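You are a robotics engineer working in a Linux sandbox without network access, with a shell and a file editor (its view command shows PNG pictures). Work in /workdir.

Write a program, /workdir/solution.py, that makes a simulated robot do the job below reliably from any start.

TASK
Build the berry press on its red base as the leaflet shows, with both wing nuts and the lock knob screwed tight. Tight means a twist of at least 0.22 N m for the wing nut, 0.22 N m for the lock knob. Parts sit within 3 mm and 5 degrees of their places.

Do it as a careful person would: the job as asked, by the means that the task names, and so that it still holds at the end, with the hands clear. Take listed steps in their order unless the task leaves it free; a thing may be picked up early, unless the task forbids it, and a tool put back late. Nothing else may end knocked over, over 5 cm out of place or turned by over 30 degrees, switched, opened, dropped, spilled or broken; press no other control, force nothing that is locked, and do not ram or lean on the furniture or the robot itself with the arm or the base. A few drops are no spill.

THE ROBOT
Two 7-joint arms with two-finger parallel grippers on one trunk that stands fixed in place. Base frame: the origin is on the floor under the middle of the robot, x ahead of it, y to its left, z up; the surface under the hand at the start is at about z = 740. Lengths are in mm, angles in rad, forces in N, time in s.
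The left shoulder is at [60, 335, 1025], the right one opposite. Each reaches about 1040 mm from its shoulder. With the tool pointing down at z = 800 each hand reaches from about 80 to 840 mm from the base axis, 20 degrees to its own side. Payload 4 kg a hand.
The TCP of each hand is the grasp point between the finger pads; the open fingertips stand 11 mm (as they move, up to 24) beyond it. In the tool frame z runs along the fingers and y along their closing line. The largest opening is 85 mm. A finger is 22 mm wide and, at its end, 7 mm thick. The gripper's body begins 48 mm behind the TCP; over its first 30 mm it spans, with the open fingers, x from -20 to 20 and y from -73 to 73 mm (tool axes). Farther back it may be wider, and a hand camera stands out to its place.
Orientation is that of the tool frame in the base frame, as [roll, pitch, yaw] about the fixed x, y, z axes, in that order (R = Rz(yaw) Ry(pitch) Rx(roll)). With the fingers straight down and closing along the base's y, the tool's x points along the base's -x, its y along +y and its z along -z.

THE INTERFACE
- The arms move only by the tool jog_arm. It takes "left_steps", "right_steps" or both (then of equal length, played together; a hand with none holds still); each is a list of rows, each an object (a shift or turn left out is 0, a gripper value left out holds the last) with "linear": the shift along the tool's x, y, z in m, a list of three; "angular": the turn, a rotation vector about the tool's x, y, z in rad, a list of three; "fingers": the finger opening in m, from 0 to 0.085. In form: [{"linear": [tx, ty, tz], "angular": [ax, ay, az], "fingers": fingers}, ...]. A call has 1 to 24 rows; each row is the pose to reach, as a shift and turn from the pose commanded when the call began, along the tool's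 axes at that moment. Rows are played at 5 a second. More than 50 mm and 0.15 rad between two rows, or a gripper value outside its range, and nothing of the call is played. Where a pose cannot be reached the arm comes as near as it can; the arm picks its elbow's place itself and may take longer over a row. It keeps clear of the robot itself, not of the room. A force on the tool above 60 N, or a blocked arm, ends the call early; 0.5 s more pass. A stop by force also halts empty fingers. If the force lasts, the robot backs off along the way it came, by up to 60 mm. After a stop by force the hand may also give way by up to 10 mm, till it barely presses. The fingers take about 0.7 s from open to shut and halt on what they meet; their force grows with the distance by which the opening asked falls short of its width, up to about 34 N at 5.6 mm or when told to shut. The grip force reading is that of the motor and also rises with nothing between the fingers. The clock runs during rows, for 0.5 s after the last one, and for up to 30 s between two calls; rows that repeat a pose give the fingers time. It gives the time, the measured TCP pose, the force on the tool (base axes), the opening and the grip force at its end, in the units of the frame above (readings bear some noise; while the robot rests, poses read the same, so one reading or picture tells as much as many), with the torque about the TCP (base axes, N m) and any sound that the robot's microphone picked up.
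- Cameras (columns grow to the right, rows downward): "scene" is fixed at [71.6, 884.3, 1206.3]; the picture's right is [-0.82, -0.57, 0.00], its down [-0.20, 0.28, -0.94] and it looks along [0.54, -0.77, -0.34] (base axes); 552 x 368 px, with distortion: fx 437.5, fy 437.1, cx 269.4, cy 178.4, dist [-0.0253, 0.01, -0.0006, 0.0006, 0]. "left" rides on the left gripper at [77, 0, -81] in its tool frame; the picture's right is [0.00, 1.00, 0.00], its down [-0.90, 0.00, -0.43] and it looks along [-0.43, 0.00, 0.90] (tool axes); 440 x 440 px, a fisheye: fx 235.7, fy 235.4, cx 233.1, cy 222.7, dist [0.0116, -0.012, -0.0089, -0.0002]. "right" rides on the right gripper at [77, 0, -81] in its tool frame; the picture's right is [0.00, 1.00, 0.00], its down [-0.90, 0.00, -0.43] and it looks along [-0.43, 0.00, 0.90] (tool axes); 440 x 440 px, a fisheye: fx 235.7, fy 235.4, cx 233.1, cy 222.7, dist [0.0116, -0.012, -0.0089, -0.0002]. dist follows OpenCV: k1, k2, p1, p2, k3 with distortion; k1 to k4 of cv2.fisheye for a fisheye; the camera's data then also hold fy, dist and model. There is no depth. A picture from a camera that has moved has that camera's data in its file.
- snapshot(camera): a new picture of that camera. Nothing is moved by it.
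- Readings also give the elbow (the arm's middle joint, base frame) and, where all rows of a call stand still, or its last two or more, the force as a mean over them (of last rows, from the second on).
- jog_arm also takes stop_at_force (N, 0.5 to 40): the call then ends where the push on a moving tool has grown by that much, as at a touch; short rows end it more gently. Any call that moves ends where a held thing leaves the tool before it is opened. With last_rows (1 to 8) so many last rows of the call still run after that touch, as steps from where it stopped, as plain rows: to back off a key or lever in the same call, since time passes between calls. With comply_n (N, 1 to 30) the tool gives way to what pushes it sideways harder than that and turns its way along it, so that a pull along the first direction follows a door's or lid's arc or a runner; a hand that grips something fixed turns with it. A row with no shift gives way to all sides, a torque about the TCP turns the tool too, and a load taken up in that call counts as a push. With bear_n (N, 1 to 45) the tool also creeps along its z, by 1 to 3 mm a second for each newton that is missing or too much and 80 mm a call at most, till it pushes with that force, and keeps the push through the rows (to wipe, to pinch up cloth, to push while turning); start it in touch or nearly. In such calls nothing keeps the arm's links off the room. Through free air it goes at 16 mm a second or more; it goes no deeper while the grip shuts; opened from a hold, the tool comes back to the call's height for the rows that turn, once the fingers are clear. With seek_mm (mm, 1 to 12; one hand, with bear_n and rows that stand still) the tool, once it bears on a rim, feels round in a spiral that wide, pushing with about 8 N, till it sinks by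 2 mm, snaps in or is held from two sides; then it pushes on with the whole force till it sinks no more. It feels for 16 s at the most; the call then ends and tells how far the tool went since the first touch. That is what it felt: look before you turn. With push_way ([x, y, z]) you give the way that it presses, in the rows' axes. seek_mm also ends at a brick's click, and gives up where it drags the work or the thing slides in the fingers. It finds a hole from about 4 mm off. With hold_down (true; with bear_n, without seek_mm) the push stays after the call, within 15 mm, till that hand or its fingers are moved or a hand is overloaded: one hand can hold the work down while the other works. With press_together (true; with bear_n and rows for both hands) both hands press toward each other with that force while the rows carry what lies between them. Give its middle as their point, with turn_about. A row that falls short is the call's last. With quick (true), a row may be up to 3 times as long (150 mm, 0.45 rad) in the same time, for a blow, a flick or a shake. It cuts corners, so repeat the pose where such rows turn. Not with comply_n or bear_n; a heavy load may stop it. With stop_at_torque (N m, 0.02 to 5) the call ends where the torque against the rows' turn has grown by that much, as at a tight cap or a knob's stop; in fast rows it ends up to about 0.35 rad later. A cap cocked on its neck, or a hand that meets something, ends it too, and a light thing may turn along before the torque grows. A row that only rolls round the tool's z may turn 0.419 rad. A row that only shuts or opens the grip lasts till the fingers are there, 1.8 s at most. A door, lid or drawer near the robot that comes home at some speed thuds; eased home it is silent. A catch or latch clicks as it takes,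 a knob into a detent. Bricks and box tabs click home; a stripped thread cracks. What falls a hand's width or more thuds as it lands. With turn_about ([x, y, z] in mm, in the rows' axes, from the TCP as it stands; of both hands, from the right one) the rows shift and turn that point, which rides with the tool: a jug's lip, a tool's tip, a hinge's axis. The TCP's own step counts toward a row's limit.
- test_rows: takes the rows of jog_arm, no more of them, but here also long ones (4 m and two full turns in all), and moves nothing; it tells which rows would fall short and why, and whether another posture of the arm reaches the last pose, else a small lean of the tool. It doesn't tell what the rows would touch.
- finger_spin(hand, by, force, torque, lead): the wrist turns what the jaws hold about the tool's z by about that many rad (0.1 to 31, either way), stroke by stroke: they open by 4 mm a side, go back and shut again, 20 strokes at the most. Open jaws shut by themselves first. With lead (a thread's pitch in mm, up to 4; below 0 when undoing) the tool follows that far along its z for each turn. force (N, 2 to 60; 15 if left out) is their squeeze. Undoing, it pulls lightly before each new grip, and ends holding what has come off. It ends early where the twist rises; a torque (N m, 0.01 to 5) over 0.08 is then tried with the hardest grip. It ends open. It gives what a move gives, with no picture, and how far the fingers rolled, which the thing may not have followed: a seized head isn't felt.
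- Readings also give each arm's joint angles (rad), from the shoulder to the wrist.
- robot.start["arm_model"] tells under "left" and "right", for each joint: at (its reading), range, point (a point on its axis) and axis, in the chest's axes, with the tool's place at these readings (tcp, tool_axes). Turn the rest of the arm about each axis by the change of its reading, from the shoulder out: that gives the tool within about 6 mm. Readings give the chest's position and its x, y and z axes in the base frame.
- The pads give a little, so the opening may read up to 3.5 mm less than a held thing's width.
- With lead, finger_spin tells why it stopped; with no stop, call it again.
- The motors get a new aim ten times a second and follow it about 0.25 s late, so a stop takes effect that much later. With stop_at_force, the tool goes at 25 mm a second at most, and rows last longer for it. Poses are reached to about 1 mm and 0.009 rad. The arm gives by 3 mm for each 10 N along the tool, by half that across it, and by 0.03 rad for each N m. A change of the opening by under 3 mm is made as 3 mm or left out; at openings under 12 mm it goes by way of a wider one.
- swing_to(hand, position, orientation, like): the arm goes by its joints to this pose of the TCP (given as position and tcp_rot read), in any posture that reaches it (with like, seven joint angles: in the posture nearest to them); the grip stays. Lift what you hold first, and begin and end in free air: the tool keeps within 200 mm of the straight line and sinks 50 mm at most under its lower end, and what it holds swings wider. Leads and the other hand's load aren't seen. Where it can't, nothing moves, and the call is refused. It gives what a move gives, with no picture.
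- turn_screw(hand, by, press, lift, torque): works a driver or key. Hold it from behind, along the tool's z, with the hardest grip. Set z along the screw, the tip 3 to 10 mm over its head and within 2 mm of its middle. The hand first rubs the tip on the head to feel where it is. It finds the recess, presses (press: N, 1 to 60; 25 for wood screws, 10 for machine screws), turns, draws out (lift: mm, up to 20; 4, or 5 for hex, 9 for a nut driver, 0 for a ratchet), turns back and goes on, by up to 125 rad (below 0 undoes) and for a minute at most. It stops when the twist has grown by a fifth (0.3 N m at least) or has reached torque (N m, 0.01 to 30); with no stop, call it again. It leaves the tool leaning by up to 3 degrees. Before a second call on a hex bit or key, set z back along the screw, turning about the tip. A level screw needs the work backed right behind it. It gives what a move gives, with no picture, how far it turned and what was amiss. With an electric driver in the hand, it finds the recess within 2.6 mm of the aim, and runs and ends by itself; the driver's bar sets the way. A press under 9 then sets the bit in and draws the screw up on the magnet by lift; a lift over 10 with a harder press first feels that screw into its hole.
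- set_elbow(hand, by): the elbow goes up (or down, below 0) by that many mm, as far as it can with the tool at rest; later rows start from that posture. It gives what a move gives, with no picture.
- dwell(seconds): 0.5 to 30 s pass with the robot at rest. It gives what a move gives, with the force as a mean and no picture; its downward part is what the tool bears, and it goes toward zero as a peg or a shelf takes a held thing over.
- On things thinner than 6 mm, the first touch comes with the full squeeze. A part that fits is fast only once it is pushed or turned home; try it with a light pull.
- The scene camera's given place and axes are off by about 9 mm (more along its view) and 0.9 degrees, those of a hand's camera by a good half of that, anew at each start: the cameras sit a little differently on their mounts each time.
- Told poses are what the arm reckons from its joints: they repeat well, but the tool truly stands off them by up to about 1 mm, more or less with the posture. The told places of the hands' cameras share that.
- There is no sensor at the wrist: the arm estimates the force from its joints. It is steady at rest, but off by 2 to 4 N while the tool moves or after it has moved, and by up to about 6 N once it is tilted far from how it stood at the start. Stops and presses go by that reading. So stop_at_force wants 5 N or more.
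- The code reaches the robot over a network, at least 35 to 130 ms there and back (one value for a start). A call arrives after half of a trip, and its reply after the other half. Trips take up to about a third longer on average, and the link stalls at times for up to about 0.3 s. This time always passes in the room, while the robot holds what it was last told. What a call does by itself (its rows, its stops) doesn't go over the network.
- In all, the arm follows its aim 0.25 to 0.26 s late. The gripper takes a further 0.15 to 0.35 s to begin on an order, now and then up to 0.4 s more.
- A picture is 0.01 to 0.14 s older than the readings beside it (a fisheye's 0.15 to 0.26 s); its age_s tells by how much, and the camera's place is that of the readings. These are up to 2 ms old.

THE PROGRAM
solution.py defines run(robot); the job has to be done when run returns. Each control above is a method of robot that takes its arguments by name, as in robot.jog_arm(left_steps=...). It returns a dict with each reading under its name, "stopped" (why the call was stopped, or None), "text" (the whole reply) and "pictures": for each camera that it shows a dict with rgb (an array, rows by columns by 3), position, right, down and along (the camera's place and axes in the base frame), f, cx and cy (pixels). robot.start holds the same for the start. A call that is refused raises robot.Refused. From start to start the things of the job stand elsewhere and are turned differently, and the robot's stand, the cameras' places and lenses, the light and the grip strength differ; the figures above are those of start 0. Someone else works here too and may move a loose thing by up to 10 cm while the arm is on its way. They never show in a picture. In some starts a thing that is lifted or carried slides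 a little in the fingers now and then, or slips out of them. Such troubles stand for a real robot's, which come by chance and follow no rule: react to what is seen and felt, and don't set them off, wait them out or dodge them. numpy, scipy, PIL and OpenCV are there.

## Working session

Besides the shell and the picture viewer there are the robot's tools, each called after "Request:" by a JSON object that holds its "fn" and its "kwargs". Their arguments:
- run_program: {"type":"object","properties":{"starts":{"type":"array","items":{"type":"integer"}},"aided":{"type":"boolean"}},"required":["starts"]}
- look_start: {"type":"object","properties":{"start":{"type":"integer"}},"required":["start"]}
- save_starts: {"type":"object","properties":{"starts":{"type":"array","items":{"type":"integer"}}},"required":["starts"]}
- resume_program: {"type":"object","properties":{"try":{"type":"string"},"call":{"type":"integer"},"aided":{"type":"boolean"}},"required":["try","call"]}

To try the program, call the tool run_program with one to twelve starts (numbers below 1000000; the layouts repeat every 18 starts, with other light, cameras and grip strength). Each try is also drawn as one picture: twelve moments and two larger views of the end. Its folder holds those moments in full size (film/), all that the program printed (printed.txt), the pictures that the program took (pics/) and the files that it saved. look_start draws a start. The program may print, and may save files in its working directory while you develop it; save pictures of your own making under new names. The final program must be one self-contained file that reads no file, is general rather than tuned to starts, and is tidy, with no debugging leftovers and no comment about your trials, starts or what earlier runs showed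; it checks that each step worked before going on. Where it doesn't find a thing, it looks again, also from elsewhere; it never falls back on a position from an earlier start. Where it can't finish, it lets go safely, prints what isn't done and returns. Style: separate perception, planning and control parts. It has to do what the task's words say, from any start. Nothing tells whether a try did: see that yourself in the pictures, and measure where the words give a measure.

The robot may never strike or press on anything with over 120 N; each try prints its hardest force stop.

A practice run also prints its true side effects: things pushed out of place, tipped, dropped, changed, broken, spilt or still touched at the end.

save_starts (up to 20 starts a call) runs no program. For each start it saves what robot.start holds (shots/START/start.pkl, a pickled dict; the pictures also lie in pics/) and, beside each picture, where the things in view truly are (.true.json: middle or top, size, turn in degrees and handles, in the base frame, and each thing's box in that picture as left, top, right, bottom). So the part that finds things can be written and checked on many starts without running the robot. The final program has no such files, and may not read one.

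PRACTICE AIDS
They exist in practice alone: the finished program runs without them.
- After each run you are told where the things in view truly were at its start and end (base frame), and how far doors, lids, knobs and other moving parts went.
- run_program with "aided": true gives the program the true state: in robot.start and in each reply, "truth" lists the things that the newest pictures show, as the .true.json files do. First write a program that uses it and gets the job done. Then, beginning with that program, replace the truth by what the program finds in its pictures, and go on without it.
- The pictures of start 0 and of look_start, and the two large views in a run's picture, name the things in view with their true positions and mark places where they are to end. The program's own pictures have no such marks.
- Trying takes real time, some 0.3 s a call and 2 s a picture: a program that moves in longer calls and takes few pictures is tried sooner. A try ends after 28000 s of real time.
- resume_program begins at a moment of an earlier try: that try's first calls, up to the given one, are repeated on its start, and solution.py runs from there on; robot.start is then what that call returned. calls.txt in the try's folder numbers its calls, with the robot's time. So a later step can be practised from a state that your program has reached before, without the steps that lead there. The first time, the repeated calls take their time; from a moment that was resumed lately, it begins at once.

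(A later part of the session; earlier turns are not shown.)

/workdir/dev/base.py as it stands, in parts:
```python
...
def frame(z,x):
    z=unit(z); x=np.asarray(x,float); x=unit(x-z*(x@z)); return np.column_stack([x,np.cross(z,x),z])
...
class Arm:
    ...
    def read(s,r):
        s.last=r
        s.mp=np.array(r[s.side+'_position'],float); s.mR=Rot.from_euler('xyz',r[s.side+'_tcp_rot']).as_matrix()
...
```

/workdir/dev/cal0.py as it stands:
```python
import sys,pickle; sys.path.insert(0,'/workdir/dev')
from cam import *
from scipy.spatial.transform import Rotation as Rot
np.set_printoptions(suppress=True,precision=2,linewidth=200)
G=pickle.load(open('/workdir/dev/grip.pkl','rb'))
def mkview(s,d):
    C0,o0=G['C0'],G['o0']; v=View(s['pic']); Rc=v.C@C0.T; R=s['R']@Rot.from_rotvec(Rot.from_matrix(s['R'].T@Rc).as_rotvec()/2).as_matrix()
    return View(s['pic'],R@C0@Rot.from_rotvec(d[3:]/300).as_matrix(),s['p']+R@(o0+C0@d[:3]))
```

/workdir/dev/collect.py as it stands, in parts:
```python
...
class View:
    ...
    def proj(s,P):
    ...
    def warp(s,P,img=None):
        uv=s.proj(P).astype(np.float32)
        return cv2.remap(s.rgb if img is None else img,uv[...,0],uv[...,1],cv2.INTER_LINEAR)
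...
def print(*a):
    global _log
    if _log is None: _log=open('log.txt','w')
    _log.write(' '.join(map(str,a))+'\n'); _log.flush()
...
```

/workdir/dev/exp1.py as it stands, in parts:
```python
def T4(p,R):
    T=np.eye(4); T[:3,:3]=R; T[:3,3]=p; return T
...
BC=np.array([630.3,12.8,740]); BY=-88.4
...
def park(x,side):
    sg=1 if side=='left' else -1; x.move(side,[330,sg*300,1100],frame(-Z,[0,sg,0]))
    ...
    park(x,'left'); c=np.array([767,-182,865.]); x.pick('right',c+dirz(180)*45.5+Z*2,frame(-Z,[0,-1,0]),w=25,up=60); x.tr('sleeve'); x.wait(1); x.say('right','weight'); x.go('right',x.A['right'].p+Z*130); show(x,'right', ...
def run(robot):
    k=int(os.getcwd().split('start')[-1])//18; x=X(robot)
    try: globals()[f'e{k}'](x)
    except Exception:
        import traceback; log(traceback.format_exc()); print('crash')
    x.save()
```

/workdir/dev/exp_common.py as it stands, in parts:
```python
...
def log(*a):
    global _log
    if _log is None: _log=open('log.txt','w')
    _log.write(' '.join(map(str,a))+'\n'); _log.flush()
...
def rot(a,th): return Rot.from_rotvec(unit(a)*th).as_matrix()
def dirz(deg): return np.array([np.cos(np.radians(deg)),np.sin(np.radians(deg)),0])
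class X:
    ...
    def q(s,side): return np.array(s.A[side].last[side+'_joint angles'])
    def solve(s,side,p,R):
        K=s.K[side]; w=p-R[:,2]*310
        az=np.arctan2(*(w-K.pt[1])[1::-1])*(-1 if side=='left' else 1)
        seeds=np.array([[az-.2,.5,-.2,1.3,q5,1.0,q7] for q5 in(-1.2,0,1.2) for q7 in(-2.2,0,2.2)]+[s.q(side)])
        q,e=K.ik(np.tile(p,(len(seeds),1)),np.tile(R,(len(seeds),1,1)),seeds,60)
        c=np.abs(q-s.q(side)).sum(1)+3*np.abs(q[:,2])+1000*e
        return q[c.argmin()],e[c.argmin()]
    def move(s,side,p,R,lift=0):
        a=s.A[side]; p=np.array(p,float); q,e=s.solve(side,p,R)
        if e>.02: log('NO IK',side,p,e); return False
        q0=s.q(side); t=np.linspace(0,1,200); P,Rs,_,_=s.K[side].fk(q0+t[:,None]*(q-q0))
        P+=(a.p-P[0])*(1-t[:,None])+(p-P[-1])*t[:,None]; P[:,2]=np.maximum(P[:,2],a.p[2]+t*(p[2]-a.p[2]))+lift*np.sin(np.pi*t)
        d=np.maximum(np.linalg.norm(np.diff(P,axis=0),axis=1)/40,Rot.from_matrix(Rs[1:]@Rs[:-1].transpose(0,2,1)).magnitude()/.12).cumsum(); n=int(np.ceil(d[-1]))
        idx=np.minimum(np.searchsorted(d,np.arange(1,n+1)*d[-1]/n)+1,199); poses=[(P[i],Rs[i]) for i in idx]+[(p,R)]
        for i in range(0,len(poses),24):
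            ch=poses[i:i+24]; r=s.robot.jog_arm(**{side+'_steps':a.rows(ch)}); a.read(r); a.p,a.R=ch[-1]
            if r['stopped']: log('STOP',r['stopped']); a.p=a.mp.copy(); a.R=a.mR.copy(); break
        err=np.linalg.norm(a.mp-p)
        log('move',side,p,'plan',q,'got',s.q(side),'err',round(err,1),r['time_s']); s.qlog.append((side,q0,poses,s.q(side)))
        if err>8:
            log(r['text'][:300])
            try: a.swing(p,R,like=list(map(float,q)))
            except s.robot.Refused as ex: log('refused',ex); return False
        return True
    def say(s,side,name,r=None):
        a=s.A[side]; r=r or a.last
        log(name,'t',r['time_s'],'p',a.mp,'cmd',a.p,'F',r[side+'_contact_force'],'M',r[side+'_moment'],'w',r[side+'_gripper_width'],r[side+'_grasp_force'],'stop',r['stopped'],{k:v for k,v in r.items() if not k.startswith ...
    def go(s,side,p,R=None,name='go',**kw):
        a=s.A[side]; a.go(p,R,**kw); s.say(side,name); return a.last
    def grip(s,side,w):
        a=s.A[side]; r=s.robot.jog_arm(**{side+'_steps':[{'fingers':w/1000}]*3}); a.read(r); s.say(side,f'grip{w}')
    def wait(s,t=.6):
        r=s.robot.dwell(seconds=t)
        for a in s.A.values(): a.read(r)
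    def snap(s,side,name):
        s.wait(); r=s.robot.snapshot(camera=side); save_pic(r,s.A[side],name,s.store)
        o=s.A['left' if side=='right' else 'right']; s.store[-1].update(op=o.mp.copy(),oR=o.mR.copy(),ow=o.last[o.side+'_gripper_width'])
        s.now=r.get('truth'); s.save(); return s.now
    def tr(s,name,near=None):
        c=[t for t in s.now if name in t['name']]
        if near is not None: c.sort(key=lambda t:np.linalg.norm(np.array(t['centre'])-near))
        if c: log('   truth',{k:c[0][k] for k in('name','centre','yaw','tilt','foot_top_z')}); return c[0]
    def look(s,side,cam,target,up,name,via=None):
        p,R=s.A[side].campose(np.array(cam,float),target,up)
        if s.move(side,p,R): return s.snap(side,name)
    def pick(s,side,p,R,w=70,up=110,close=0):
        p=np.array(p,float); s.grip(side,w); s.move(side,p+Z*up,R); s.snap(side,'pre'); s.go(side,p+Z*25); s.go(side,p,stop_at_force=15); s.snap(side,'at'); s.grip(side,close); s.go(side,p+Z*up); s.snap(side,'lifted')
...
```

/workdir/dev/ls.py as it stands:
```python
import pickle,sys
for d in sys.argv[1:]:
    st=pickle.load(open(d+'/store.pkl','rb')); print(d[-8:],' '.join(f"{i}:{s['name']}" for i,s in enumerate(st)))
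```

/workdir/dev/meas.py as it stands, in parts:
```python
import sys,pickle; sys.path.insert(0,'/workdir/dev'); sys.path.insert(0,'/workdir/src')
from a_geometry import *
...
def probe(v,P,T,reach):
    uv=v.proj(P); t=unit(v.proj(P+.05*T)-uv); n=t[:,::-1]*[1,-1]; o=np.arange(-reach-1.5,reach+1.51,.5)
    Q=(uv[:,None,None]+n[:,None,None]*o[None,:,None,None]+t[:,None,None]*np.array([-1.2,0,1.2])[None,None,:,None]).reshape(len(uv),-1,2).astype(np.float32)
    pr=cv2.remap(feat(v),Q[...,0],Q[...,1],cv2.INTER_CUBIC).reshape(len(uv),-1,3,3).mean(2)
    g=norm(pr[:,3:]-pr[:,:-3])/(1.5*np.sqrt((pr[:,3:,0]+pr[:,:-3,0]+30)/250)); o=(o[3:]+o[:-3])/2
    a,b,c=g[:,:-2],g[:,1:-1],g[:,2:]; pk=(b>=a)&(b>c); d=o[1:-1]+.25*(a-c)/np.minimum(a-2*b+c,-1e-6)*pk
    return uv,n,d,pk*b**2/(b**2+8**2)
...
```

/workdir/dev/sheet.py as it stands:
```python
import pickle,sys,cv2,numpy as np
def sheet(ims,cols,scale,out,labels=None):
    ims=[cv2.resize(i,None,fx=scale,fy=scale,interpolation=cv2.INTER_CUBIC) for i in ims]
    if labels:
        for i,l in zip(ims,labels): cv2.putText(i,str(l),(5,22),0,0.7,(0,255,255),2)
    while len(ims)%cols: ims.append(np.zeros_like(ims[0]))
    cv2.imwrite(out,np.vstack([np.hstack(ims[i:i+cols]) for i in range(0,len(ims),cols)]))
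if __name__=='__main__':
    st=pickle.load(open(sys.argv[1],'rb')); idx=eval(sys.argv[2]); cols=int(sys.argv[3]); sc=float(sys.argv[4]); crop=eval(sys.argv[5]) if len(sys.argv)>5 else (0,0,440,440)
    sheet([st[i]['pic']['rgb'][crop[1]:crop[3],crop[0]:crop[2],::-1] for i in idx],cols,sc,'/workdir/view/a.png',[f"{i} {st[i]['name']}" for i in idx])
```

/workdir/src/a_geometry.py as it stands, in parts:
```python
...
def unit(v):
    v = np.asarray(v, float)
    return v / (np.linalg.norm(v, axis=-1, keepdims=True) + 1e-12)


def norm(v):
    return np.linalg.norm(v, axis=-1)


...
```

```bash
cd /workdir; cat > dev/calib.py <<'E'
import sys; sys.path.insert(0,'/workdir/dev')
from meas import *
from scipy.optimize import least_squares
SEG=np.delete(G['seg'],8,0); T3=np.array([.1,.5,.9]); s2=np.concatenate([SEG,SEG*[1,-1,1]]); GP=(s2[:,None,0]+T3[None,:,None]*(s2[:,None,1]-s2[:,None,0])).reshape(-1,3); GT=np.repeat(unit(s2[:,1]-s2[:,0]),3,0)
def calib(ss):
    ss=[s for s in ss if s['w']>84]; g=np.array([s['pic']['rgb'].astype(np.float32).mean(2) for s in ss]); img=np.mean(np.sort(g,0)[len(g)//2:],0)
    pic=dict(ss[0]['pic']); pic['rgb']=np.dstack([img]*3)
    mk=lambda d:View(pic,G['C0']@Rotation.from_rotvec(d[3:]/300).as_matrix(),G['o0']+G['C0']@d[:3])
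    gx=cv2.Sobel(cv2.GaussianBlur(img,(0,0),1.3),cv2.CV_32F,1,0); gy=cv2.Sobel(cv2.GaussianBlur(img,(0,0),1.3),cv2.CV_32F,0,1)
    v=mk(np.zeros(6)); n=unit(v.proj(GP+.05*GT)-v.proj(GP))[:,::-1]*[1,-1]
    rs=np.random.RandomState(0); best=np.zeros(6); 
    for sc in(1,.4,.15):
        D=best+rs.randn(1500,6)*np.array([5,5,5,3,3,3])*sc; uv=np.array([mk(d).proj(GP) for d in D]).astype(np.float32)
        e=np.sqrt(abs(cv2.remap(gx,uv[...,0],uv[...,1],1)*n[:,0]+cv2.remap(gy,uv[...,0],uv[...,1],1)*n[:,1])).sum(1); best=D[e.argmax()]
    d=best
    for sg in(2,1.5,1,.7,.6):
        v=mk(d); uv,n,D,W=probe(v,GP,GT,np.ceil(3*sg)); ok=(uv[:,1]<434)&(norm(uv-v.c)<244); W=W*ok[:,None]
        J=np.column_stack([((mk(d+1e-3*e).proj(GP)-uv)*n).sum(1)/1e-3 for e in np.eye(6)]); dx=np.zeros(6)
        for _ in range(8):
            w=W*np.exp(-.5*((D-(J@dx)[:,None])/sg)**2); s=w.sum(1); tg=(w*D).sum(1)/(s+1e-9); wt=s/(s+.15)/sg**2
            dx=np.linalg.solve((J.T*wt)@J+np.eye(6)/25,(J.T*wt)@tg-d/25)
        d=d+dx
    return d,s.mean()
def load(run):
    st=pickle.load(open(f'/workdir/runs/{run}/store.pkl','rb')); D={}
    for side in('left','right'):
        D[side],q=calib([s for s in st if s['side']==side]); print(run,side,D[side],round(q,2))
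    return st,[mkview(s,D[s['side']]) for s in st]
def ortho(v,O,A,B,a0,a1,b0,b1,k,step=20):
    a=np.arange(a0,a1,1/k); b=np.arange(b0,b1,1/k); P=O+a[None,:,None]*A+b[:,None,None]*B; im=v.warp(P)[...,::-1].astype(np.float32); im=(255*(im/255)**.55).astype(np.uint8).copy()
    for x in range(int(np.ceil(a0/step))*step,a1,step):
        im[::4,int((x-a0)*k)]=(0,255,0); cv2.putText(im,str(x),(int((x-a0)*k)-10,12),0,.4,(0,0,255),1)
    for y in range(int(np.ceil(b0/step))*step,b1,step):
        im[int((y-b0)*k),::4]=(0,255,0); cv2.putText(im,str(y),(0,int((y-b0)*k)+4),0,.4,(0,0,255),1)
    return im
E
python3 - <<'E'
import sys; sys.path.insert(0,'/workdir/dev')
from calib import *
st,V=load('007_start180'); ims=[]
for i,ax,rng in((2,0,(-70,110)),(3,1,(-90,90)),(4,0,(-70,110)),(5,1,(-90,90))):
    s=st[i]; ims.append(ortho(V[i],s['op'],s['oR'][:,ax],s['oR'][:,2],*rng,-250,30,2.7))
a=np.hstack(ims); ims=[]
for i in(8,9,11,15):
    s=st[i]; ims.append(ortho(V[i],s['op']+s['oR'][:,0]*-11,s['oR'][:,1],s['oR'][:,2],-90,90,-110,30,2.7))
cv2.imwrite('view/a.png',np.vstack([a,np.hstack(ims)]))
E
```

```text
007_start180 left [ -2.01  -3.57 -12.87   0.08  -2.55  -0.18] 0.88
007_start180 right [-3.4   2.62 -4.95  0.83  1.92  0.74] 0.86
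```

View /workdir/view/a.png

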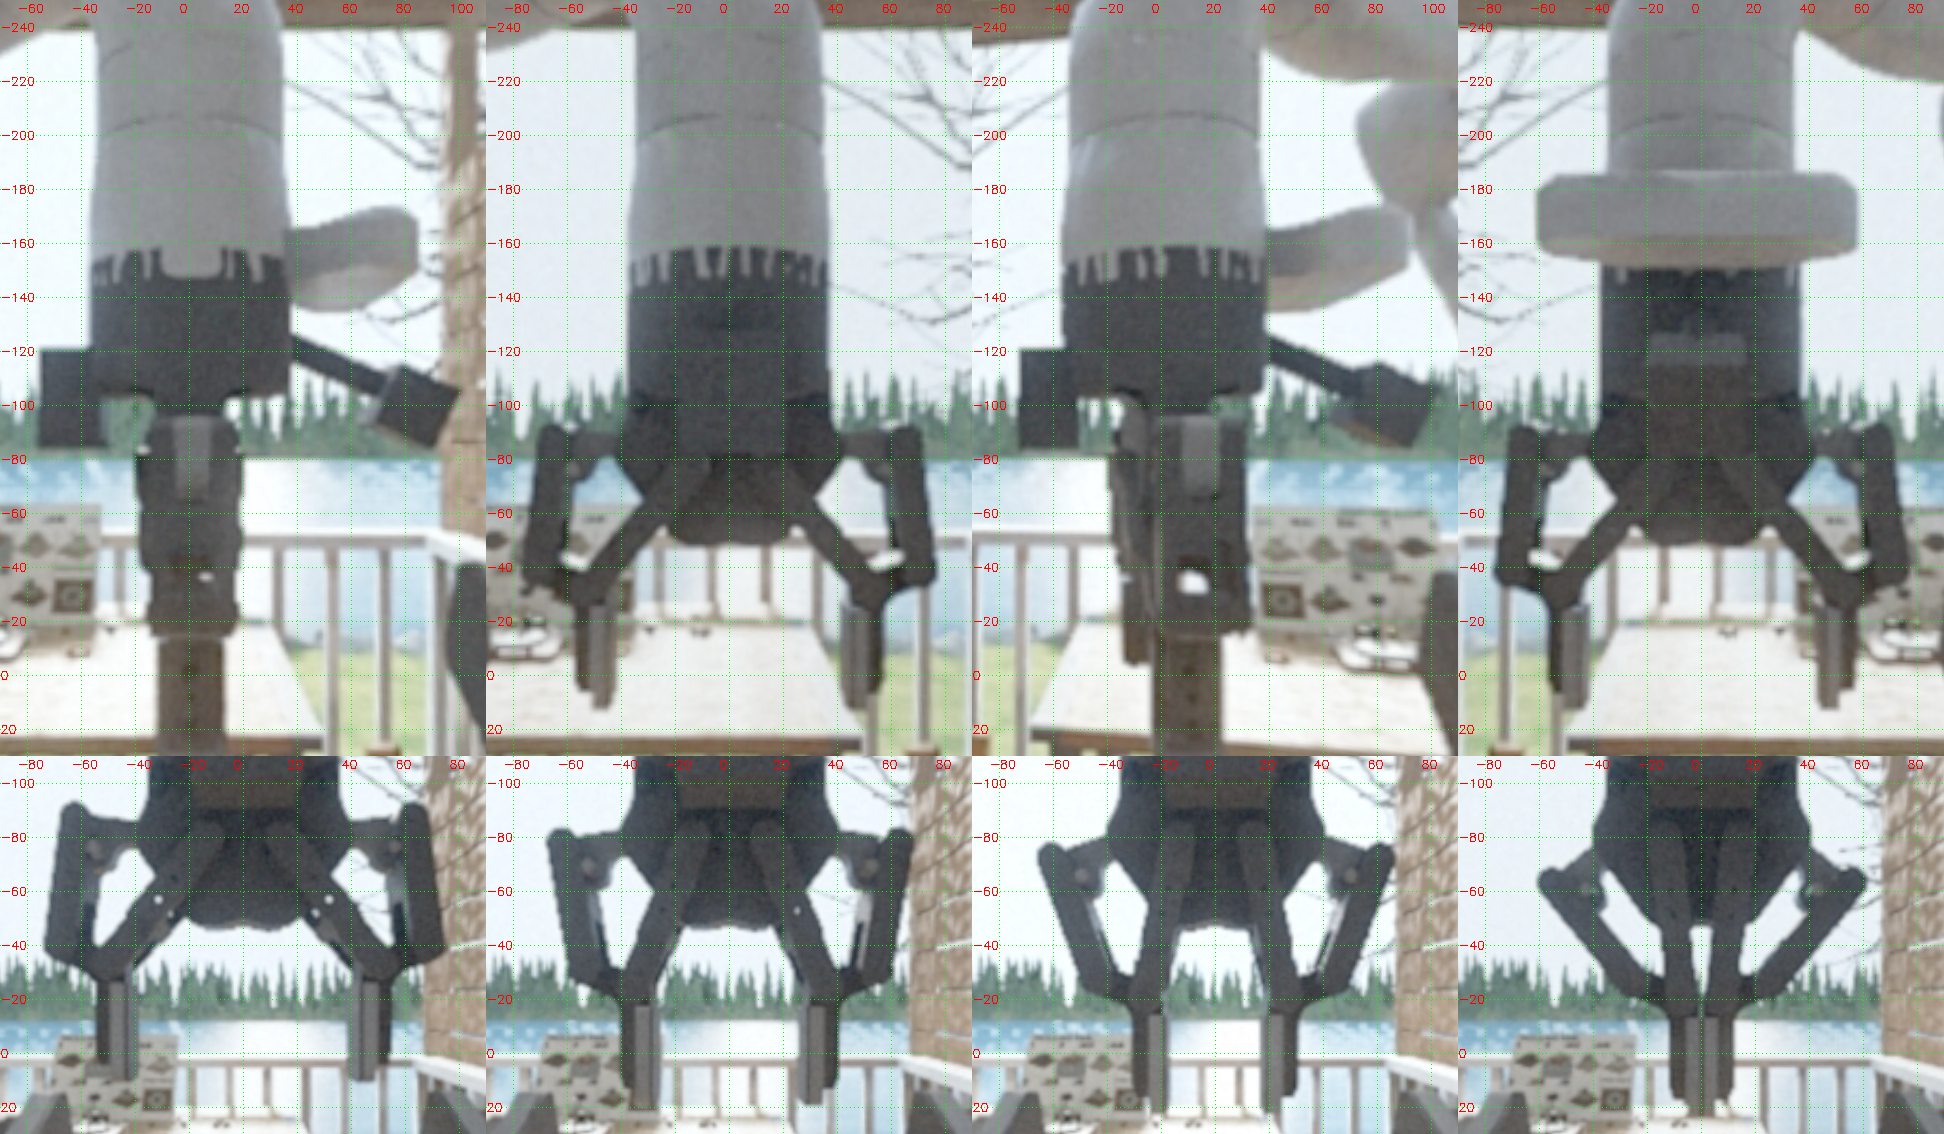

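```bash
cd /workdir; python3 - <<'E'
s=open('dev/exp1.py').read()
head=s[:s.index('def e0')]; tail=s[s.index('def run('):].replace("//18;","//18-12;")
body='''
def sync(a,r): a.read(r); a.p=a.mp.copy(); a.R=a.mR.copy()
def extra(r): return {k:v for k,v in r.items() if not k.startswith(('left_','right_','chest')) and k not in('text','pictures','truth') and 'allow a turn' not in k}
def bar_on(x):
    park(x,'left'); a=x.A['right']; d=dirz(71.4); n=dirz(71.4-90); th=np.radians(14); R=frame(n*np.sin(th)-Z*np.cos(th),n)
    p=np.array([515.9,-371.7,811.+24*np.cos(th)+11*np.sin(th)])-n*16*np.sin(th); x.pick('right',p,R,w=34,up=100); x.tr('crossbar'); G=np.linalg.inv(T4([515.9,-371.7,756],frame(Z,d)))@T4(p,R)
    x.go('right',p+Z*240); H=T4(BC+Z*190,frame(Z,dirz(BY+180)))@G; p,R=H[:3,3],H[:3,:3]; x.move('right',p+Z*55,R); x.go('right',p+Z*33); x.snap('right','hover'); x.tr('crossbar')
    x.go('right',p-Z*2,stop_at_force=8,name='down'); x.snap('right','on'); x.tr('crossbar')
    if a.mp[2]>p[2]+5:
        r=x.robot.jog_arm(right_steps=[{}]*3,bear_n=8,seek_mm=4,push_way=list(map(float,a.R.T@-Z))); sync(a,r); log(extra(r)); x.say('right','seek'); x.go('right',a.p*[1,1,0]+Z*(p[2]-2),stop_at_force=12,name='down2')
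    x.grip('right',34); x.go('right',a.p+Z*35); x.snap('right','left it'); x.tr('crossbar'); x.move('right',[560,-280,1050],R)
def nut_stand(x):
    side='right'; a=dirz(67); th=np.radians(28); R=frame(-a*np.sin(th)-Z*np.cos(th),-Z); tip=np.array([725,-383,749.5])+a*6.5
    p=tip*[1,1,0]+Z*(741.5+22.5*np.cos(th)+11*np.sin(th))+a*7; x.pick(side,p,R,w=58); x.tr('nut',p+Z*110); G=np.linalg.inv(T4(tip-a*19,frame(a,Z)))@T4(p,R)
    H=T4([700,-400,740.],frame(Z,dirz(170)))@G; p,R=H[:3,3],H[:3,:3]; x.move('right',p+Z*90,R); x.go('right',p+Z*8); x.snap('right','nut hover'); x.tr('nut',p); x.go('right',p,stop_at_force=6); x.grip('right',58); x.go('right',p+Z*90)
    x.move('right',[680,-400,880],frame(-Z,[1,0,0])); x.snap('right','nut set'); return x.tr('nut',np.array([700,-400,750]))
def nut_over(x,tips):
    t=nut_stand(x); a=x.A['right']; d=dirz(t['yaw']+(90 if tips else 0)); d*=np.sign(d[0]+.5*d[1]); c=np.array(t['centre']); R=frame(-Z,d); p=c*[1,1,0]+Z*(740+(33 if tips else 27))
    x.pick('right',p,R,w=58 if tips else 34); t=x.tr('nut',p+Z*110); h=p[2]-740; x.go('right',p+Z*255); q=BC+dirz(BY)*106+Z*(218+h); x.move('right',q+Z*30,R); x.go('right',q+Z*4); x.snap('right','over stud'); x.tr('nut',q)
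    x.go('right',q-Z*10,stop_at_force=5); x.snap('right','on stud'); x.tr('nut',q); return q
def spins(x,side,name,q,n=5):
    a=x.A[side]
    for k in range(n):
        r=x.robot.finger_spin(hand=side,by=12.5,lead=1.25,torque=.35); sync(a,r); x.say(side,'spin'); x.snap(side,'spun'); x.tr(name,q)
def e0(x): bar_on(x); q=nut_over(x,True); spins(x,'right','nut',q)
def e1(x): bar_on(x); q=nut_over(x,False); spins(x,'right','nut',q)
def strokes(x,side,name,q,w,n,torques):
    a=x.A[side]; R0=a.R.copy(); ti=0
    for k in range(n):
        r=x.robot.jog_arm(**{side+'_steps':[{'angular':[0,0,np.pi*j/12]} for j in range(1,13)]},stop_at_torque=torques[ti],bear_n=3); sync(a,r); x.wait(); x.say(side,f'stroke {k} tq {torques[ti]} turned {Rot.from_matrix(R0.T@a.mR).magnitude():.2f}',r); log('   M',a.last[side+'_moment'])
        while r['stopped'] and ti<len(torques)-1:
            ti+=1; r=x.robot.jog_arm(**{side+'_steps':[{'angular':[0,0,.02*j]} for j in range(1,25)]},stop_at_torque=torques[ti]); sync(a,r); x.say(side,f'more tq {torques[ti]} turned {Rot.from_matrix(R0.T@a.mR).magnitude():.2f}',r); x.snap(side,'tq'); log('   M',a.last[side+'_moment']); x.tr(name,q); x.tr('base')
        if ti: break
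        x.grip(side,w); r=x.robot.jog_arm(**{side+'_steps':[{'angular':[0,0,-np.pi*j/8]} for j in range(1,9)]}); sync(a,r); x.snap(side,'back'); x.tr(name,q); a.go(np.r_[q[:2],a.p[2]],R0); x.grip(side,0)
def e2(x):
    bar_on(x); q=nut_over(x,True); x.grip('right',58); x.snap('right','released'); x.tr('nut',q); x.wait(3); x.snap('right','released'); x.tr('nut',q); x.grip('right',0); strokes(x,'right','nut',q,58,24,[.25,.25,.4,.6,.9,1.3])
def top(x):
    bar_on(x); a=x.A['right']; x.look('right',(620,-260,960),(650,-260,740),[1,0,0],'h'); t=x.tr('handle'); c=np.array(t['centre']); d=dirz(t['yaw']); n=dirz(t['yaw']+90); th=np.radians(14)
    R=frame(-Z,-d); R=rot(np.cross(n,Z),th)@R; p=c*[1,1,0]+Z*768; x.pick('right',p,R,w=40); t=x.tr('handle'); G=np.linalg.inv(T4(c*[1,1,0]+Z*740,frame(Z,d)))@T4(p,R)
    H=T4(BC+Z*244,frame(Z,dirz(BY)))@G; p,R=H[:3,3],H[:3,:3]; x.go('right',a.p*[1,1,0]+Z*1060); x.move('right',p+Z*45,R); x.go('right',p+Z*32); x.snap('right','h hover'); x.tr('handle'); x.go('right',p-Z*2,stop_at_force=8); x.snap('right','h on'); x.tr('handle')
    if a.mp[2]>p[2]+4:
        r=x.robot.jog_arm(right_steps=[{}]*3,bear_n=8,seek_mm=4,push_way=list(map(float,a.R.T@-Z))); sync(a,r); x.say('right','seek'); x.go('right',a.p*[1,1,0]+Z*(p[2]-2),stop_at_force=12,name='down2')
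    x.grip('right',40); x.go('right',a.p+Z*35); x.snap('right','h left'); x.tr('handle'); x.go('right',[500,-250,1080]); park(x,'right')
    a=x.A['left']; R=frame(-Z,[1,0,0]); x.pick('left',[489.6,409,774],R,w=55); x.go('left',[489,409,1070]); q=BC+Z*(273+34); x.move('left',q+Z*12,R); x.go('left',q+Z*3); x.snap('left','k hover'); x.tr('knob'); x.go('left',q-Z*9,stop_at_force=5); x.snap('left','k on'); x.tr('knob'); return q
def e3(x): q=top(x); spins(x,'left','knob',q,4)
def e4(x):
    park(x,'right'); x.move('left',[450,200,1100],frame(-Z,[1,0,0])); x.grip('left',0); p=BC+dirz(BY-67)*110+Z*62; x.move('left',p+Z*200,frame(-Z,dirz(BY-67+180))); x.go('left',p,stop_at_force=10)
    for f in(6,10,15,25):
        x.go('left',p-dirz(BY-67)*25,stop_at_force=f,name=f'push{f}'); x.snap('left','push'); x.tr('base'); x.go('left',p)
    x.go('left',p+Z*200); x.grip('left',85)
    for cam,tg in(((470,270,850),(621,186,746)),((480,420,840),(579,440,746)),((560,400,830),(660,478,760)),((560,460,900),(660,478,840)),((560,300,900),(700,290,760)),((640,300,960),(700,290,760))): x.look('left',cam,tg,Z,'close')
'''
open('dev/exp2.py','w').write(head+body+tail)
E
sed -i 's/for k in range(1,n+1)\]\n        for i in range(0,n,24)/XX/' dev/base.py; python3 - <<'E'
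s=open('/workdir/dev/exp_common.py').read()
s=s.replace("""        d=np.maximum(np.linalg.norm(np.diff(P,axis=0),axis=1)/40""","""        if Rot.from_matrix(Rs[0]@a.R.T).magnitude()>.025: a.R=a.R
        d=np.maximum(np.linalg.norm(np.diff(P,axis=0),axis=1)/40""").replace("/.12)","/.1)")
open('/workdir/dev/exp_common.py','w').write(s)
E
cat dev/base.py dev/exp_common.py dev/exp2.py | sed 's/print(.stopped.,r\[.stopped.\]); //' > solution.py; python3 -c "import ast;ast.parse(open('solution.py').read())"
```

```text
(no output)
```

Request:
{"fn": "run_program", "kwargs": {"starts": [216,234,252,270,288], "aided": true}}

```text
start 216: the program ran to its end; ended at 132 s after 88 calls; force stops 0; side effects: none; picture: runs/008_start216/film.png
truly, at the start (base frame, mm): berry press base middle [619.0, 11.0, 849.0], turned -88.0 degrees; oak stave middle [621.0, 185.0, 746.0], turned 109.0 degrees; oak stave middle [579.0, 440.0, 746.0], turned 46.0 degrees; oak stave middle [458.0, 89.0, 746.0], turned -40.0 degrees; oak stave middle [780.0, 59.0, 746.0], turned 141.0 degrees; oak stave middle [660.0, 477.0, 797.0], turned -85.0 degrees; oak stave middle [728.0, 405.0, 751.0], turned -90.0 degrees; oak stave middle [823.0, 216.0, 746.0], turned 47.0 degrees; oak stave middle [888.0, 408.0, 746.0], turned -43.0 degrees; basket hoop middle [514.0, 274.0, 751.0], turned -76.0 degrees; sieve sleeve middle [767.0, -182.0, 802.0], turned 173.0 degrees; wooden plunger middle [833.0, -310.0, 804.0], turned -80.0 degrees; press crossbar middle [516.0, -372.0, 789.0], turned 71.0 degrees; press handle middle [628.0, -238.0, 749.0], turned -82.0 degrees; wing nut middle [725.0, -383.0, 749.0], turned 160.0 degrees; wing nut middle [755.0, -456.0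, 749.0], turned 52.0 degrees
truly, at the end (base frame, mm): berry press base middle [610.0, 6.0, 849.0], turned -94.0 degrees; oak stave middle [621.0, 185.0, 746.0], turned 109.0 degrees; oak stave middle [579.0, 440.0, 746.0], turned 46.0 degrees; oak stave middle [458.0, 89.0, 746.0], turned -40.0 degrees; oak stave middle [780.0, 59.0, 746.0], turned 141.0 degrees; oak stave middle [660.0, 477.0, 797.0], turned -85.0 degrees; oak stave middle [728.0, 405.0, 751.0], turned -90.0 degrees; oak stave middle [823.0, 216.0, 746.0], turned 47.0 degrees; oak stave middle [888.0, 408.0, 746.0], turned -43.0 degrees; basket hoop middle [514.0, 274.0, 751.0], turned -76.0 degrees; sieve sleeve middle [768.0, -184.0, 802.0], turned 173.0 degrees; wooden plunger middle [833.0, -310.0, 804.0], turned -80.0 degrees; press crossbar middle [594.0, 8.0, 949.0], turned 71.0 degrees; press handle middle [628.0, -238.0, 749.0], turned -82.0 degrees; wing nut middle [693.0, -298.0, 749.0], turned 139.0 degrees; wing nut middle [736.0, -117.0, 749.0], turned -68.0 degrees

start 234: the program ran to its end; ended at 134 s after 87 calls; force stops 0; side effects: none; picture: runs/008_start234/film.png
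truly, at the start (base frame, mm): berry press base middle [619.0, 12.0, 849.0], turned -88.0 degrees; oak stave middle [621.0, 186.0, 746.0], turned 109.0 degrees; oak stave middle [579.0, 440.0, 746.0], turned 46.0 degrees; oak stave middle [458.0, 90.0, 746.0], turned -40.0 degrees; oak stave middle [780.0, 59.0, 746.0], turned 141.0 degrees; oak stave middle [660.0, 478.0, 797.0], turned -85.0 degrees; oak stave middle [728.0, 406.0, 751.0], turned -90.0 degrees; oak stave middle [823.0, 217.0, 746.0], turned 47.0 degrees; oak stave middle [888.0, 409.0, 746.0], turned -43.0 degrees; basket hoop middle [514.0, 274.0, 751.0], turned -76.0 degrees; sieve sleeve middle [767.0, -182.0, 802.0], turned 173.0 degrees; wooden plunger middle [833.0, -309.0, 804.0], turned -80.0 degrees; press crossbar middle [516.0, -371.0, 789.0], turned 71.0 degrees; press handle middle [628.0, -238.0, 749.0], turned -82.0 degrees; wing nut middle [725.0, -383.0, 749.0], turned 160.0 degrees; wing nut middle [755.0, -456.0, 749.0], turned 52.0 degrees
truly, at the end (base frame, mm): berry press base middle [619.0, 12.0, 849.0], turned -88.0 degrees; oak stave middle [621.0, 186.0, 746.0], turned 109.0 degrees; oak stave middle [579.0, 440.0, 746.0], turned 46.0 degrees; oak stave middle [458.0, 90.0, 746.0], turned -40.0 degrees; oak stave middle [780.0, 59.0, 746.0], turned 141.0 degrees; oak stave middle [660.0, 478.0, 797.0], turned -85.0 degrees; oak stave middle [728.0, 406.0, 751.0], turned -90.0 degrees; oak stave middle [823.0, 217.0, 746.0], turned 47.0 degrees; oak stave middle [888.0, 409.0, 746.0], turned -43.0 degrees; basket hoop middle [514.0, 274.0, 751.0], turned -76.0 degrees; sieve sleeve middle [767.0, -182.0, 802.0], turned 173.0 degrees; wooden plunger middle [833.0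, -309.0, 804.0], turned -80.0 degrees; press crossbar middle [630.0, 12.0, 963.0], turned 92.0 degrees; press handle middle [628.0, -238.0, 749.0], turned -82.0 degrees; wing nut middle [806.0, -83.0, 749.0], turned -121.0 degrees; wing nut middle [755.0, -456.0, 749.0], turned 52.0 degrees

start 252: the program ran to its end; ended at 132 s after 90 calls; force stops 0; side effects: bp nut0 on the floor; picture: runs/008_start252/film.png
truly, at the start (base frame, mm): berry press base middle [619.0, 11.0, 849.0], turned -88.0 degrees; oak stave middle [621.0, 185.0, 746.0], turned 109.0 degrees; oak stave middle [579.0, 440.0, 746.0], turned 46.0 degrees; oak stave middle [458.0, 89.0, 746.0], turned -40.0 degrees; oak stave middle [780.0, 59.0, 746.0], turned 141.0 degrees; oak stave middle [660.0, 477.0, 797.0], turned -85.0 degrees; oak stave middle [728.0, 405.0, 751.0], turned -90.0 degrees; oak stave middle [823.0, 216.0, 746.0], turned 47.0 degrees; oak stave middle [888.0, 408.0, 746.0], turned -43.0 degrees; basket hoop middle [514.0, 274.0, 751.0], turned -76.0 degrees; sieve sleeve middle [767.0, -182.0, 802.0], turned 173.0 degrees; wooden plunger middle [833.0, -310.0, 804.0], turned -80.0 degrees; press crossbar middle [516.0, -372.0, 789.0], turned 71.0 degrees; press handle middle [628.0, -238.0, 749.0], turned -82.0 degrees; wing nut middle [725.0, -383.0, 749.0], turned 160.0 degrees; wing nut middle [755.0, -456.0, 749.0], turned 52.0 degrees
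truly, at the end (base frame, mm): berry press base middle [619.0, 11.0, 849.0], turned -88.0 degrees; oak stave middle [621.0, 185.0, 746.0], turned 109.0 degrees; oak stave middle [579.0, 440.0, 746.0], turned 46.0 degrees; oak stave middle [458.0, 89.0, 746.0], turned -40.0 degrees; oak stave middle [780.0, 59.0, 746.0], turned 141.0 degrees; oak stave middle [660.0, 477.0, 797.0], turned -85.0 degrees; oak stave middle [728.0, 405.0, 751.0], turned -90.0 degrees; oak stave middle [823.0, 216.0, 746.0], turned 47.0 degrees; oak stave middle [888.0, 408.0, 746.0], turned -43.0 degrees; basket hoop middle [514.0, 274.0, 751.0], turned -76.0 degrees; sieve sleeve middle [767.0, -182.0, 802.0], turned 173.0 degrees; wooden plunger middle [833.0, -310.0, 804.0], turned -80.0 degrees; press crossbar middle [630.0, 13.0, 963.0], turned 92.0 degrees; press handle middle [628.0, -238.0, 749.0], turned -82.0 degrees; wing nut middle [483.0, -132.0, 12.0], turned 21.0 degrees; wing nut middle [755.0, -456.0, 749.0], turned 52.0 degrees

start 270: the program ran to its end; ended at 332 s after 92 calls; force stops 0; side effects: none; picture: runs/008_start270/film.png
truly, at the start (base frame, mm): berry press base middle [619.0, 11.0, 849.0], turned -88.0 degrees; oak stave middle [621.0, 185.0, 746.0], turned 109.0 degrees; oak stave middle [579.0, 440.0, 746.0], turned 46.0 degrees; oak stave middle [458.0, 89.0, 746.0], turned -40.0 degrees; oak stave middle [780.0, 59.0, 746.0], turned 141.0 degrees; oak stave middle [660.0, 477.0, 797.0], turned -85.0 degrees; oak stave middle [728.0, 405.0, 751.0], turned -90.0 degrees; oak stave middle [823.0, 216.0, 746.0], turned 47.0 degrees; oak stave middle [888.0, 408.0, 746.0], turned -43.0 degrees; basket hoop middle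 [514.0, 274.0, 751.0], turned -76.0 degrees; sieve sleeve middle [767.0, -182.0, 802.0], turned 173.0 degrees; wooden plunger middle [833.0, -310.0, 804.0], turned -80.0 degrees; press crossbar middle [516.0, -372.0, 789.0], turned 71.0 degrees; press handle middle [628.0, -238.0, 749.0], turned -82.0 degrees; wing nut middle [725.0, -383.0, 749.0], turned 160.0 degrees; wing nut middle [755.0, -456.0, 749.0], turned 52.0 degrees
truly, at the end (base frame, mm): berry press base middle [618.0, 11.0, 849.0], turned -88.0 degrees; oak stave middle [621.0, 185.0, 746.0], turned 109.0 degrees; oak stave middle [579.0, 440.0, 746.0], turned 46.0 degrees; oak stave middle [458.0, 89.0, 746.0], turned -40.0 degrees; oak stave middle [780.0, 59.0, 746.0], turned 141.0 degrees; oak stave middle [660.0, 477.0, 797.0], turned -85.0 degrees; oak stave middle [728.0, 405.0, 751.0], turned -90.0 degrees; oak stave middle [823.0, 216.0, 746.0], turned 47.0 degrees; oak stave middle [888.0, 408.0, 746.0], turned -43.0 degrees; basket hoop middle [514.0, 274.0, 751.0], turned -76.0 degrees; sieve sleeve middle [767.0, -182.0, 802.0], turned 173.0 degrees; wooden plunger middle [833.0, -310.0, 804.0], turned -80.0 degrees; press crossbar middle [630.0, 12.0, 963.0], turned 92.0 degrees; press handle middle [558.0, -218.0, 749.0], turned -82.0 degrees; wing nut middle [725.0, -383.0, 749.0], turned 160.0 degrees; wing nut middle [755.0, -456.0, 749.0], turned 52.0 degrees

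start 288: the program ran to its end; ended at 81 s after 40 calls; force stops 2, the hardest at 101 N; side effects: none; picture: runs/008_start288/film.png
truly, at the start (base frame, mm): berry press base middle [619.0, 11.0, 849.0], turned -88.0 degrees; oak stave middle [621.0, 185.0, 746.0], turned 109.0 degrees; oak stave middle [579.0, 440.0, 746.0], turned 46.0 degrees; oak stave middle [458.0, 89.0, 746.0], turned -40.0 degrees; oak stave middle [780.0, 59.0, 746.0], turned 141.0 degrees; oak stave middle [660.0, 477.0, 797.0], turned -85.0 degrees; oak stave middle [728.0, 405.0, 751.0], turned -90.0 degrees; oak stave middle [823.0, 216.0, 746.0], turned 47.0 degrees; oak stave middle [888.0, 408.0, 746.0], turned -43.0 degrees; basket hoop middle [514.0, 274.0, 751.0], turned -76.0 degrees; sieve sleeve middle [767.0, -182.0, 802.0], turned 173.0 degrees; wooden plunger middle [833.0, -310.0, 804.0], turned -80.0 degrees; press crossbar middle [516.0, -372.0, 789.0], turned 71.0 degrees; press handle middle [628.0, -238.0, 749.0], turned -82.0 degrees; wing nut middle [725.0, -383.0, 749.0], turned 160.0 degrees; wing nut middle [755.0, -456.0, 749.0], turned 52.0 degrees
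truly, at the end (base frame, mm): berry press base middle [619.0, 11.0, 849.0], turned -88.0 degrees; oak stave middle [621.0, 185.0, 746.0], turned 109.0 degrees; oak stave middle [633.0, 467.0, 746.0], turned -161.0 degrees; oak stave middle [458.0, 89.0, 746.0], turned -40.0 degrees; oak stave middle [780.0, 59.0, 746.0], turned 141.0 degrees; oak stave middle [668.0, 482.0, 798.0], turned -80.0 degrees; oak stave middle [728.0, 405.0, 751.0], turned -90.0 degrees; oak stave middle [823.0, 216.0, 746.0], turned 47.0 degrees; oak stave middle [888.0, 408.0, 746.0], turned -43.0 degrees; basket hoop middle [548.0, 440.0, 751.0], turned -153.0 degrees; sieve sleeve middle [767.0, -182.0, 802.0], turned 173.0 degrees; wooden plunger middle [833.0, -310.0, 804.0], turned -80.0 degrees; press crossbar middle [516.0, -372.0, 789.0], turned 71.0 degrees; press handle middle [628.0, -238.0, 749.0], turned -82.0 degrees; wing nut middle [725.0, -383.0, 749.0], turned 160.0 degrees; wing nut middle [755.0, -456.0, 749.0], turned 52.0 degrees
crash
```

```bash
cd /workdir/runs; f(){ sed -E "s/ cmd \[[^]]*\]//; s/ stop None//; s/ \{\}//; s/ +/ /g; s/'//g; s/stopped in row ([0-9]+) \([a-z ]+\): the /r\1 /; s/name: //; s/foot_top_z/z/; s/M \[[^]]*\] //" $1/log.txt; }; echo == 234; f 008_start234 | grep -v '^move\|^[a-z_ ]*: ' | cut -c1-135 | sed -n '6,48p'; echo == 270; f 008_start270 | grep -v '^move\|^[a-z_ ]*: '| cut -c1-135 | sed -n '13,44p'; echo == 288; f 008_start288 | grep  'push\|truth'| cut -c1-135; cd ..;  python3 dev/ls.py runs/008_start234 runs/008_start288
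```

```text
== 234
 truth {press crossbar, centre: [516.0, -370.0, 889.0], yaw: 71.0, tilt: 0, z: [840.0, 939.0]}
go t 32.1 p [ 511.5 -370.3 1077.1] F [-0.2, 0.0, -4.1] w 9.9 26.9
go t 35.9 p [ 626.2 13.1 1044.6] F [-0.5, 0.1, -5.0] w 9.9 26.7
 truth {press crossbar, centre: [630.0, 14.0, 996.0], yaw: 92.0, tilt: 0, z: [946.0, 1046.0]}
down t 38.5 p [ 626.3 13. 1039.4] F [0.1, 0.4, -3.2] w 9.9 27.1 stop r1 force on the tool changed by as much as was asked; the commande
 truth {press crossbar, centre: [630.0, 14.0, 992.0], yaw: 92.0, tilt: 0, z: [942.0, 1041.0]}
{stopped: stopped in row 3 (right hand): it sank and bears again, or is held from two sides; the commanded pose is now the measured one
seek t 45.4 p [ 626.5 10.7 1011.5] F [-0.2, -0.9, -3.5] w 9.9 26.3 stop stopped in row 3 (right hand): it sank and bears again, or is h
down2 t 46.1 p [ 626.5 10.7 1011.5] F [-0.7, -1.2, 0.0] w 9.9 26.2
grip34 t 48.9 p [ 626.5 10.7 1011.4] F [-0.6, -0.7, -0.8] w 33.4 0.1
go t 49.8 p [ 626.6 10.9 1044.5] F [1.0, 0.7, -1.4] w 33.4 0.1
 truth {press crossbar, centre: [630.0, 12.0, 963.0], yaw: 92.0, tilt: 0, z: [914.0, 1013.0]}
grip58 t 55.0 p [ 560. -279.3 1050.4] F [-1.7, 0.1, -0.6] w 58.9 0.0
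NO IK right [ 730.27 -370.57 876.53] 0.23369702961388225
go t 58.5 p [ 730.3 -370.8 791.7] F [-0.8, -0.9, -0.7] w 58.9 0.1
go t 60.1 p [ 730.5 -370.8 766.7] F [-0.1, -0.3, 0.1] w 58.9 0.0
grip0 t 63.2 p [ 730.9 -371.2 767.8] F [0.3, -0.7, 2.4] w 16.3 27.0
go t 64.4 p [ 729.9 -370.1 876.9] F [0.1, -0.3, -1.9] w 14.1 26.9
 truth {wing nut, centre: [720.0, -361.0, 858.0], yaw: 140.0, tilt: 82, z: [842.0, 874.0]}
go t 69.3 p [ 684.2 -397.1 776.3] F [-0.1, -1.1, 2.7] w 14.1 27.3
 truth {wing nut, centre: [692.0, -389.0, 757.0], yaw: 106.0, tilt: 55, z: [730.0, 783.0]}
go t 71.5 p [ 684. -396.5 775.7] F [0.2, -1.5, -0.2] w 14.1 26.9 stop r1 force on the tool changed by as much as was asked; the command
grip58 t 73.4 p [ 684.1 -396.5 775.9] F [-0.1, -0.5, -0.5] w 58.5 0.1
go t 74.4 p [ 683. -397.5 856.2] F [0.0, -0.9, -1.1] w 58.5 0.0
 truth {wing nut, centre: [702.0, -388.0, 749.0], yaw: 130.0, tilt: 90, z: [733.0, 765.0]}
grip34 t 80.6 p [ 680. -400.7 880.5] F [0.8, 0.2, -0.6] w 33.4 0.0
go t 85.3 p [ 702.4 -388.9 792.9] F [-0.3, -0.5, 0.8] w 33.4 0.0
go t 86.8 p [ 701.6 -388.3 766.8] F [1.3, -0.2, -0.4] w 33.4 0.0
grip0 t 89.6 p [ 702. -388.5 767.3] F [0.9, -0.3, 0.0] w 17.9 27.0
go t 90.7 p [ 702.2 -388. 877.4] F [0.1, -0.1, -2.0] w 17.5 27.3
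 truth {wing nut, centre: [705.0, -385.0, 858.0], yaw: 132.0, tilt: 90, z: [843.0, 874.0]}
go t 93.3 p [ 703. -388.7 1022.3] F [0.0, -0.3, -2.4] w 17.5 26.8
go t 96.4 p [634. -92.8 989.5] F [0.4, 0.2, -0.9] w 17.5 27.1
 truth {wing nut, centre: [637.0, -90.0, 971.0], yaw: 132.0, tilt: 90, z: [955.0, 986.0]}
go t 98.7 p [633.9 -93.4 985.4] F [-1.1, -0.3, -0.3] w 17.5 27.2 stop r1 force on the tool changed by as much as was asked; the command
 truth {wing nut, centre: [637.0, -90.0, 967.0], yaw: 132.0, tilt: 90, z: [951.0, 983.0]}
spin t 119.8 p [634.1 -94. 985.3] F [0.1, -0.4, -1.2] w 0.0 21.6 stop the grip shut on nothing {fingers rolled: 1.745, strokes: 2}
 truth {wing nut, centre: [806.0, -83.0, 749.0], yaw: -121.0, tilt: 90, z: [733.0, 765.0]}
spin t 123.0 p [634.1 -94. 985.2] F [0.1, -0.4, -1.2] w 0.0 21.8 stop the jaws are shut, and hold nothing {fingers rolled: 0.0, strokes
 truth {wing nut, centre: [806.0, -83.0, 749.0], yaw: -121.0, tilt: 90, z: [733.0, 765.0]}
spin t 126.3 p [634. -94. 985.2] F [0.1, -0.4, -1.2] w 0.0 21.7 stop the jaws are shut, and hold nothing {fingers rolled: 0.0, strokes:
 truth {wing nut, centre: [806.0, -83.0, 749.0], yaw: -121.0, tilt: 90, z: [733.0, 765.0]}
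spin t 129.5 p [634.1 -94. 985.2] F [0.1, -0.4, -1.2] w 0.0 21.3 stop the jaws are shut, and hold nothing {fingers rolled: 0.0, strokes
== 270
go t 45.5 p [ 626.8 12.7 1043.4] F [0.4, -1.8, 0.1] w 33.6 0.1
 truth {press crossbar, centre: [630.0, 12.0, 963.0], yaw: 92.0, tilt: 0, z: [914.0, 1013.0]}
 truth {press handle, centre: [628.0, -238.0, 749.0], yaw: -82.0, tilt: 0, z: [740.0, 759.0]}
grip40 t 54.1 p [ 600.8 -260.7 849.8] F [0.5, -1.2, 0.8] w 39.5 0.0
go t 60.7 p [ 629.4 -238. 793. ] F [-0.8, -0.6, 1.0] w 39.5 0.1
go t 62.3 p [ 628.7 -237.7 768.1] F [-1.0, 0.2, 1.9] w 39.5 0.3
grip0 t 65.3 p [ 628.7 -238. 768. ] F [-0.6, -0.3, 1.2] w 0.0 22.0
go t 66.5 p [ 628.5 -238.4 877.5] F [-0.3, -0.5, 0.1] w 0.0 21.7
 truth {press handle, centre: [558.0, -218.0, 749.0], yaw: -82.0, tilt: 0, z: [740.0, 759.0]}
go t 69.3 p [ 628.4 -237.5 1060.7] F [-0.8, -1.3, -1.5] w 0.0 21.6
go t 72.4 p [ 631.2 12.7 1043.7] F [-1.2, -0.7, -0.5] w 0.0 21.6
 truth {press handle, centre: [558.0, -218.0, 749.0], yaw: -82.0, tilt: 0, z: [740.0, 759.0]}
go t 75.1 p [ 630.9 13.2 1037.2] F [-0.5, -0.9, 0.0] w 0.0 21.6 stop r1 force on the tool changed by as much as was asked; the commande
 truth {press handle, centre: [558.0, -218.0, 749.0], yaw: -82.0, tilt: 0, z: [740.0, 759.0]}
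seek t 91.5 p [ 626.3 25.1 1028.9] F [0.7, 0.5, 0.0] w 0.0 21.8 stop stopped in row 3 (right hand): it sank and bears again, or is held
down2 t 92.8 p [ 628.9 24.6 1016.2] F [4.3, 2.2, 6.9] w 0.0 21.8
grip40 t 95.0 p [ 631.1 24.5 1017.3] F [4.4, 0.5, 2.1] w 42.0 0.0
go t 96.0 p [ 625.6 25.2 1045.9] F [1.1, -1.9, 1.5] w 40.0 0.2
 truth {press handle, centre: [558.0, -218.0, 749.0], yaw: -82.0, tilt: 0, z: [740.0, 759.0]}
go t 99.2 p [ 499.2 -250.5 1081.8] F [0.1, -0.7, 1.5] w 40.0 0.0
grip55 t 108.8 p [ 329.9 300. 1100.1] F [0.6, -1.8, -0.1] w 55.2 0.1
go t 115.2 p [489.2 408.6 798.8] F [0.0, -3.1, 0.2] w 55.2 0.1
go t 116.7 p [489.7 408.8 774.2] F [0.4, -1.6, 0.3] w 55.2 0.0
grip0 t 119.8 p [489.8 408.9 774.5] F [0.3, -1.4, 0.5] w 30.0 26.7
go t 121.0 p [489.6 408.9 884.8] F [0.3, -1.7, 0.3] w 30.0 26.7
go t 123.8 p [ 488.7 408.6 1070.3] F [0.5, -1.4, 0.6] w 30.0 26.7
NO IK left [ 630.3 12.8 1059. ] 0.04318109604519802
go t 126.8 p [ 629.5 12. 1050.2] F [0.4, -0.6, -0.3] w 30.0 26.6
go t 129.2 p [ 630.2 11. 1045.8] F [1.1, -1.2, 0.0] w 30.0 26.8 stop r1 force on the tool changed by as much as was asked; the commande
spin t 179.5 p [ 629.2 12.6 1042. ] F [-0.4, -1.5, 0.0] w 44.0 0.0 {fingers rolled: 12.497, strokes: 5}
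spin t 239.9 p [ 629.9 12.2 1040.3] F [0.6, -1.4, 0.7] w 44.5 0.1 {fingers rolled: 12.497, strokes: 5}
spin t 302.4 p [ 630.3 11.6 1041.3] F [0.9, -2.5, -0.7] w 44.5 0.0 {fingers rolled: 12.497, strokes: 5}
== 288
push6 t 34.2 p [540.2 -28.1 801.6] F [-1.2, -1.0, -0.2] w 0.0 17.4 stop r1 force on the tool changed by as much as was asked; the comma
 truth {berry press base, centre: [619.0, 11.0, 849.0], yaw: -88.0, tilt: 0, z: [740.0, 958.0]}
push10 t 38.2 p [540.2 -27.9 801.9] F [-1.3, -0.8, -2.3] w 0.0 16.7 stop r1 force on the tool changed by as much as was asked; the comm
 truth {berry press base, centre: [619.0, 11.0, 849.0], yaw: -88.0, tilt: 0, z: [740.0, 958.0]}
push15 t 42.2 p [540.6 -28.7 802.2] F [-1.4, -2.5, -0.8] w 0.0 11.5 stop r1 force on the tool changed by as much as was asked; the comm
 truth {berry press base, centre: [619.0, 11.0, 849.0], yaw: -88.0, tilt: 0, z: [740.0, 958.0]}
push25 t 45.9 p [540.3 -28. 801.8] F [-20.4, -2.8, 3.6] w 0.0 11.3
 truth {berry press base, centre: [619.0, 11.0, 849.0], yaw: -88.0, tilt: 0, z: [740.0, 958.0]}
start234 0:start 1:start 2:pre 3:at 4:lifted 5:hover 6:on 7:left it 8:pre 9:at 10:lifted 11:nut hover 12:nut set 13:pre 14:at 15:lifted 16:over stud 17:on stud 18:spun 19:spun 20:spun 21:spun 22:spun
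start288 0:start 1:start 2:push 3:push 4:push 5:push 6:close 7:close 8:close
```

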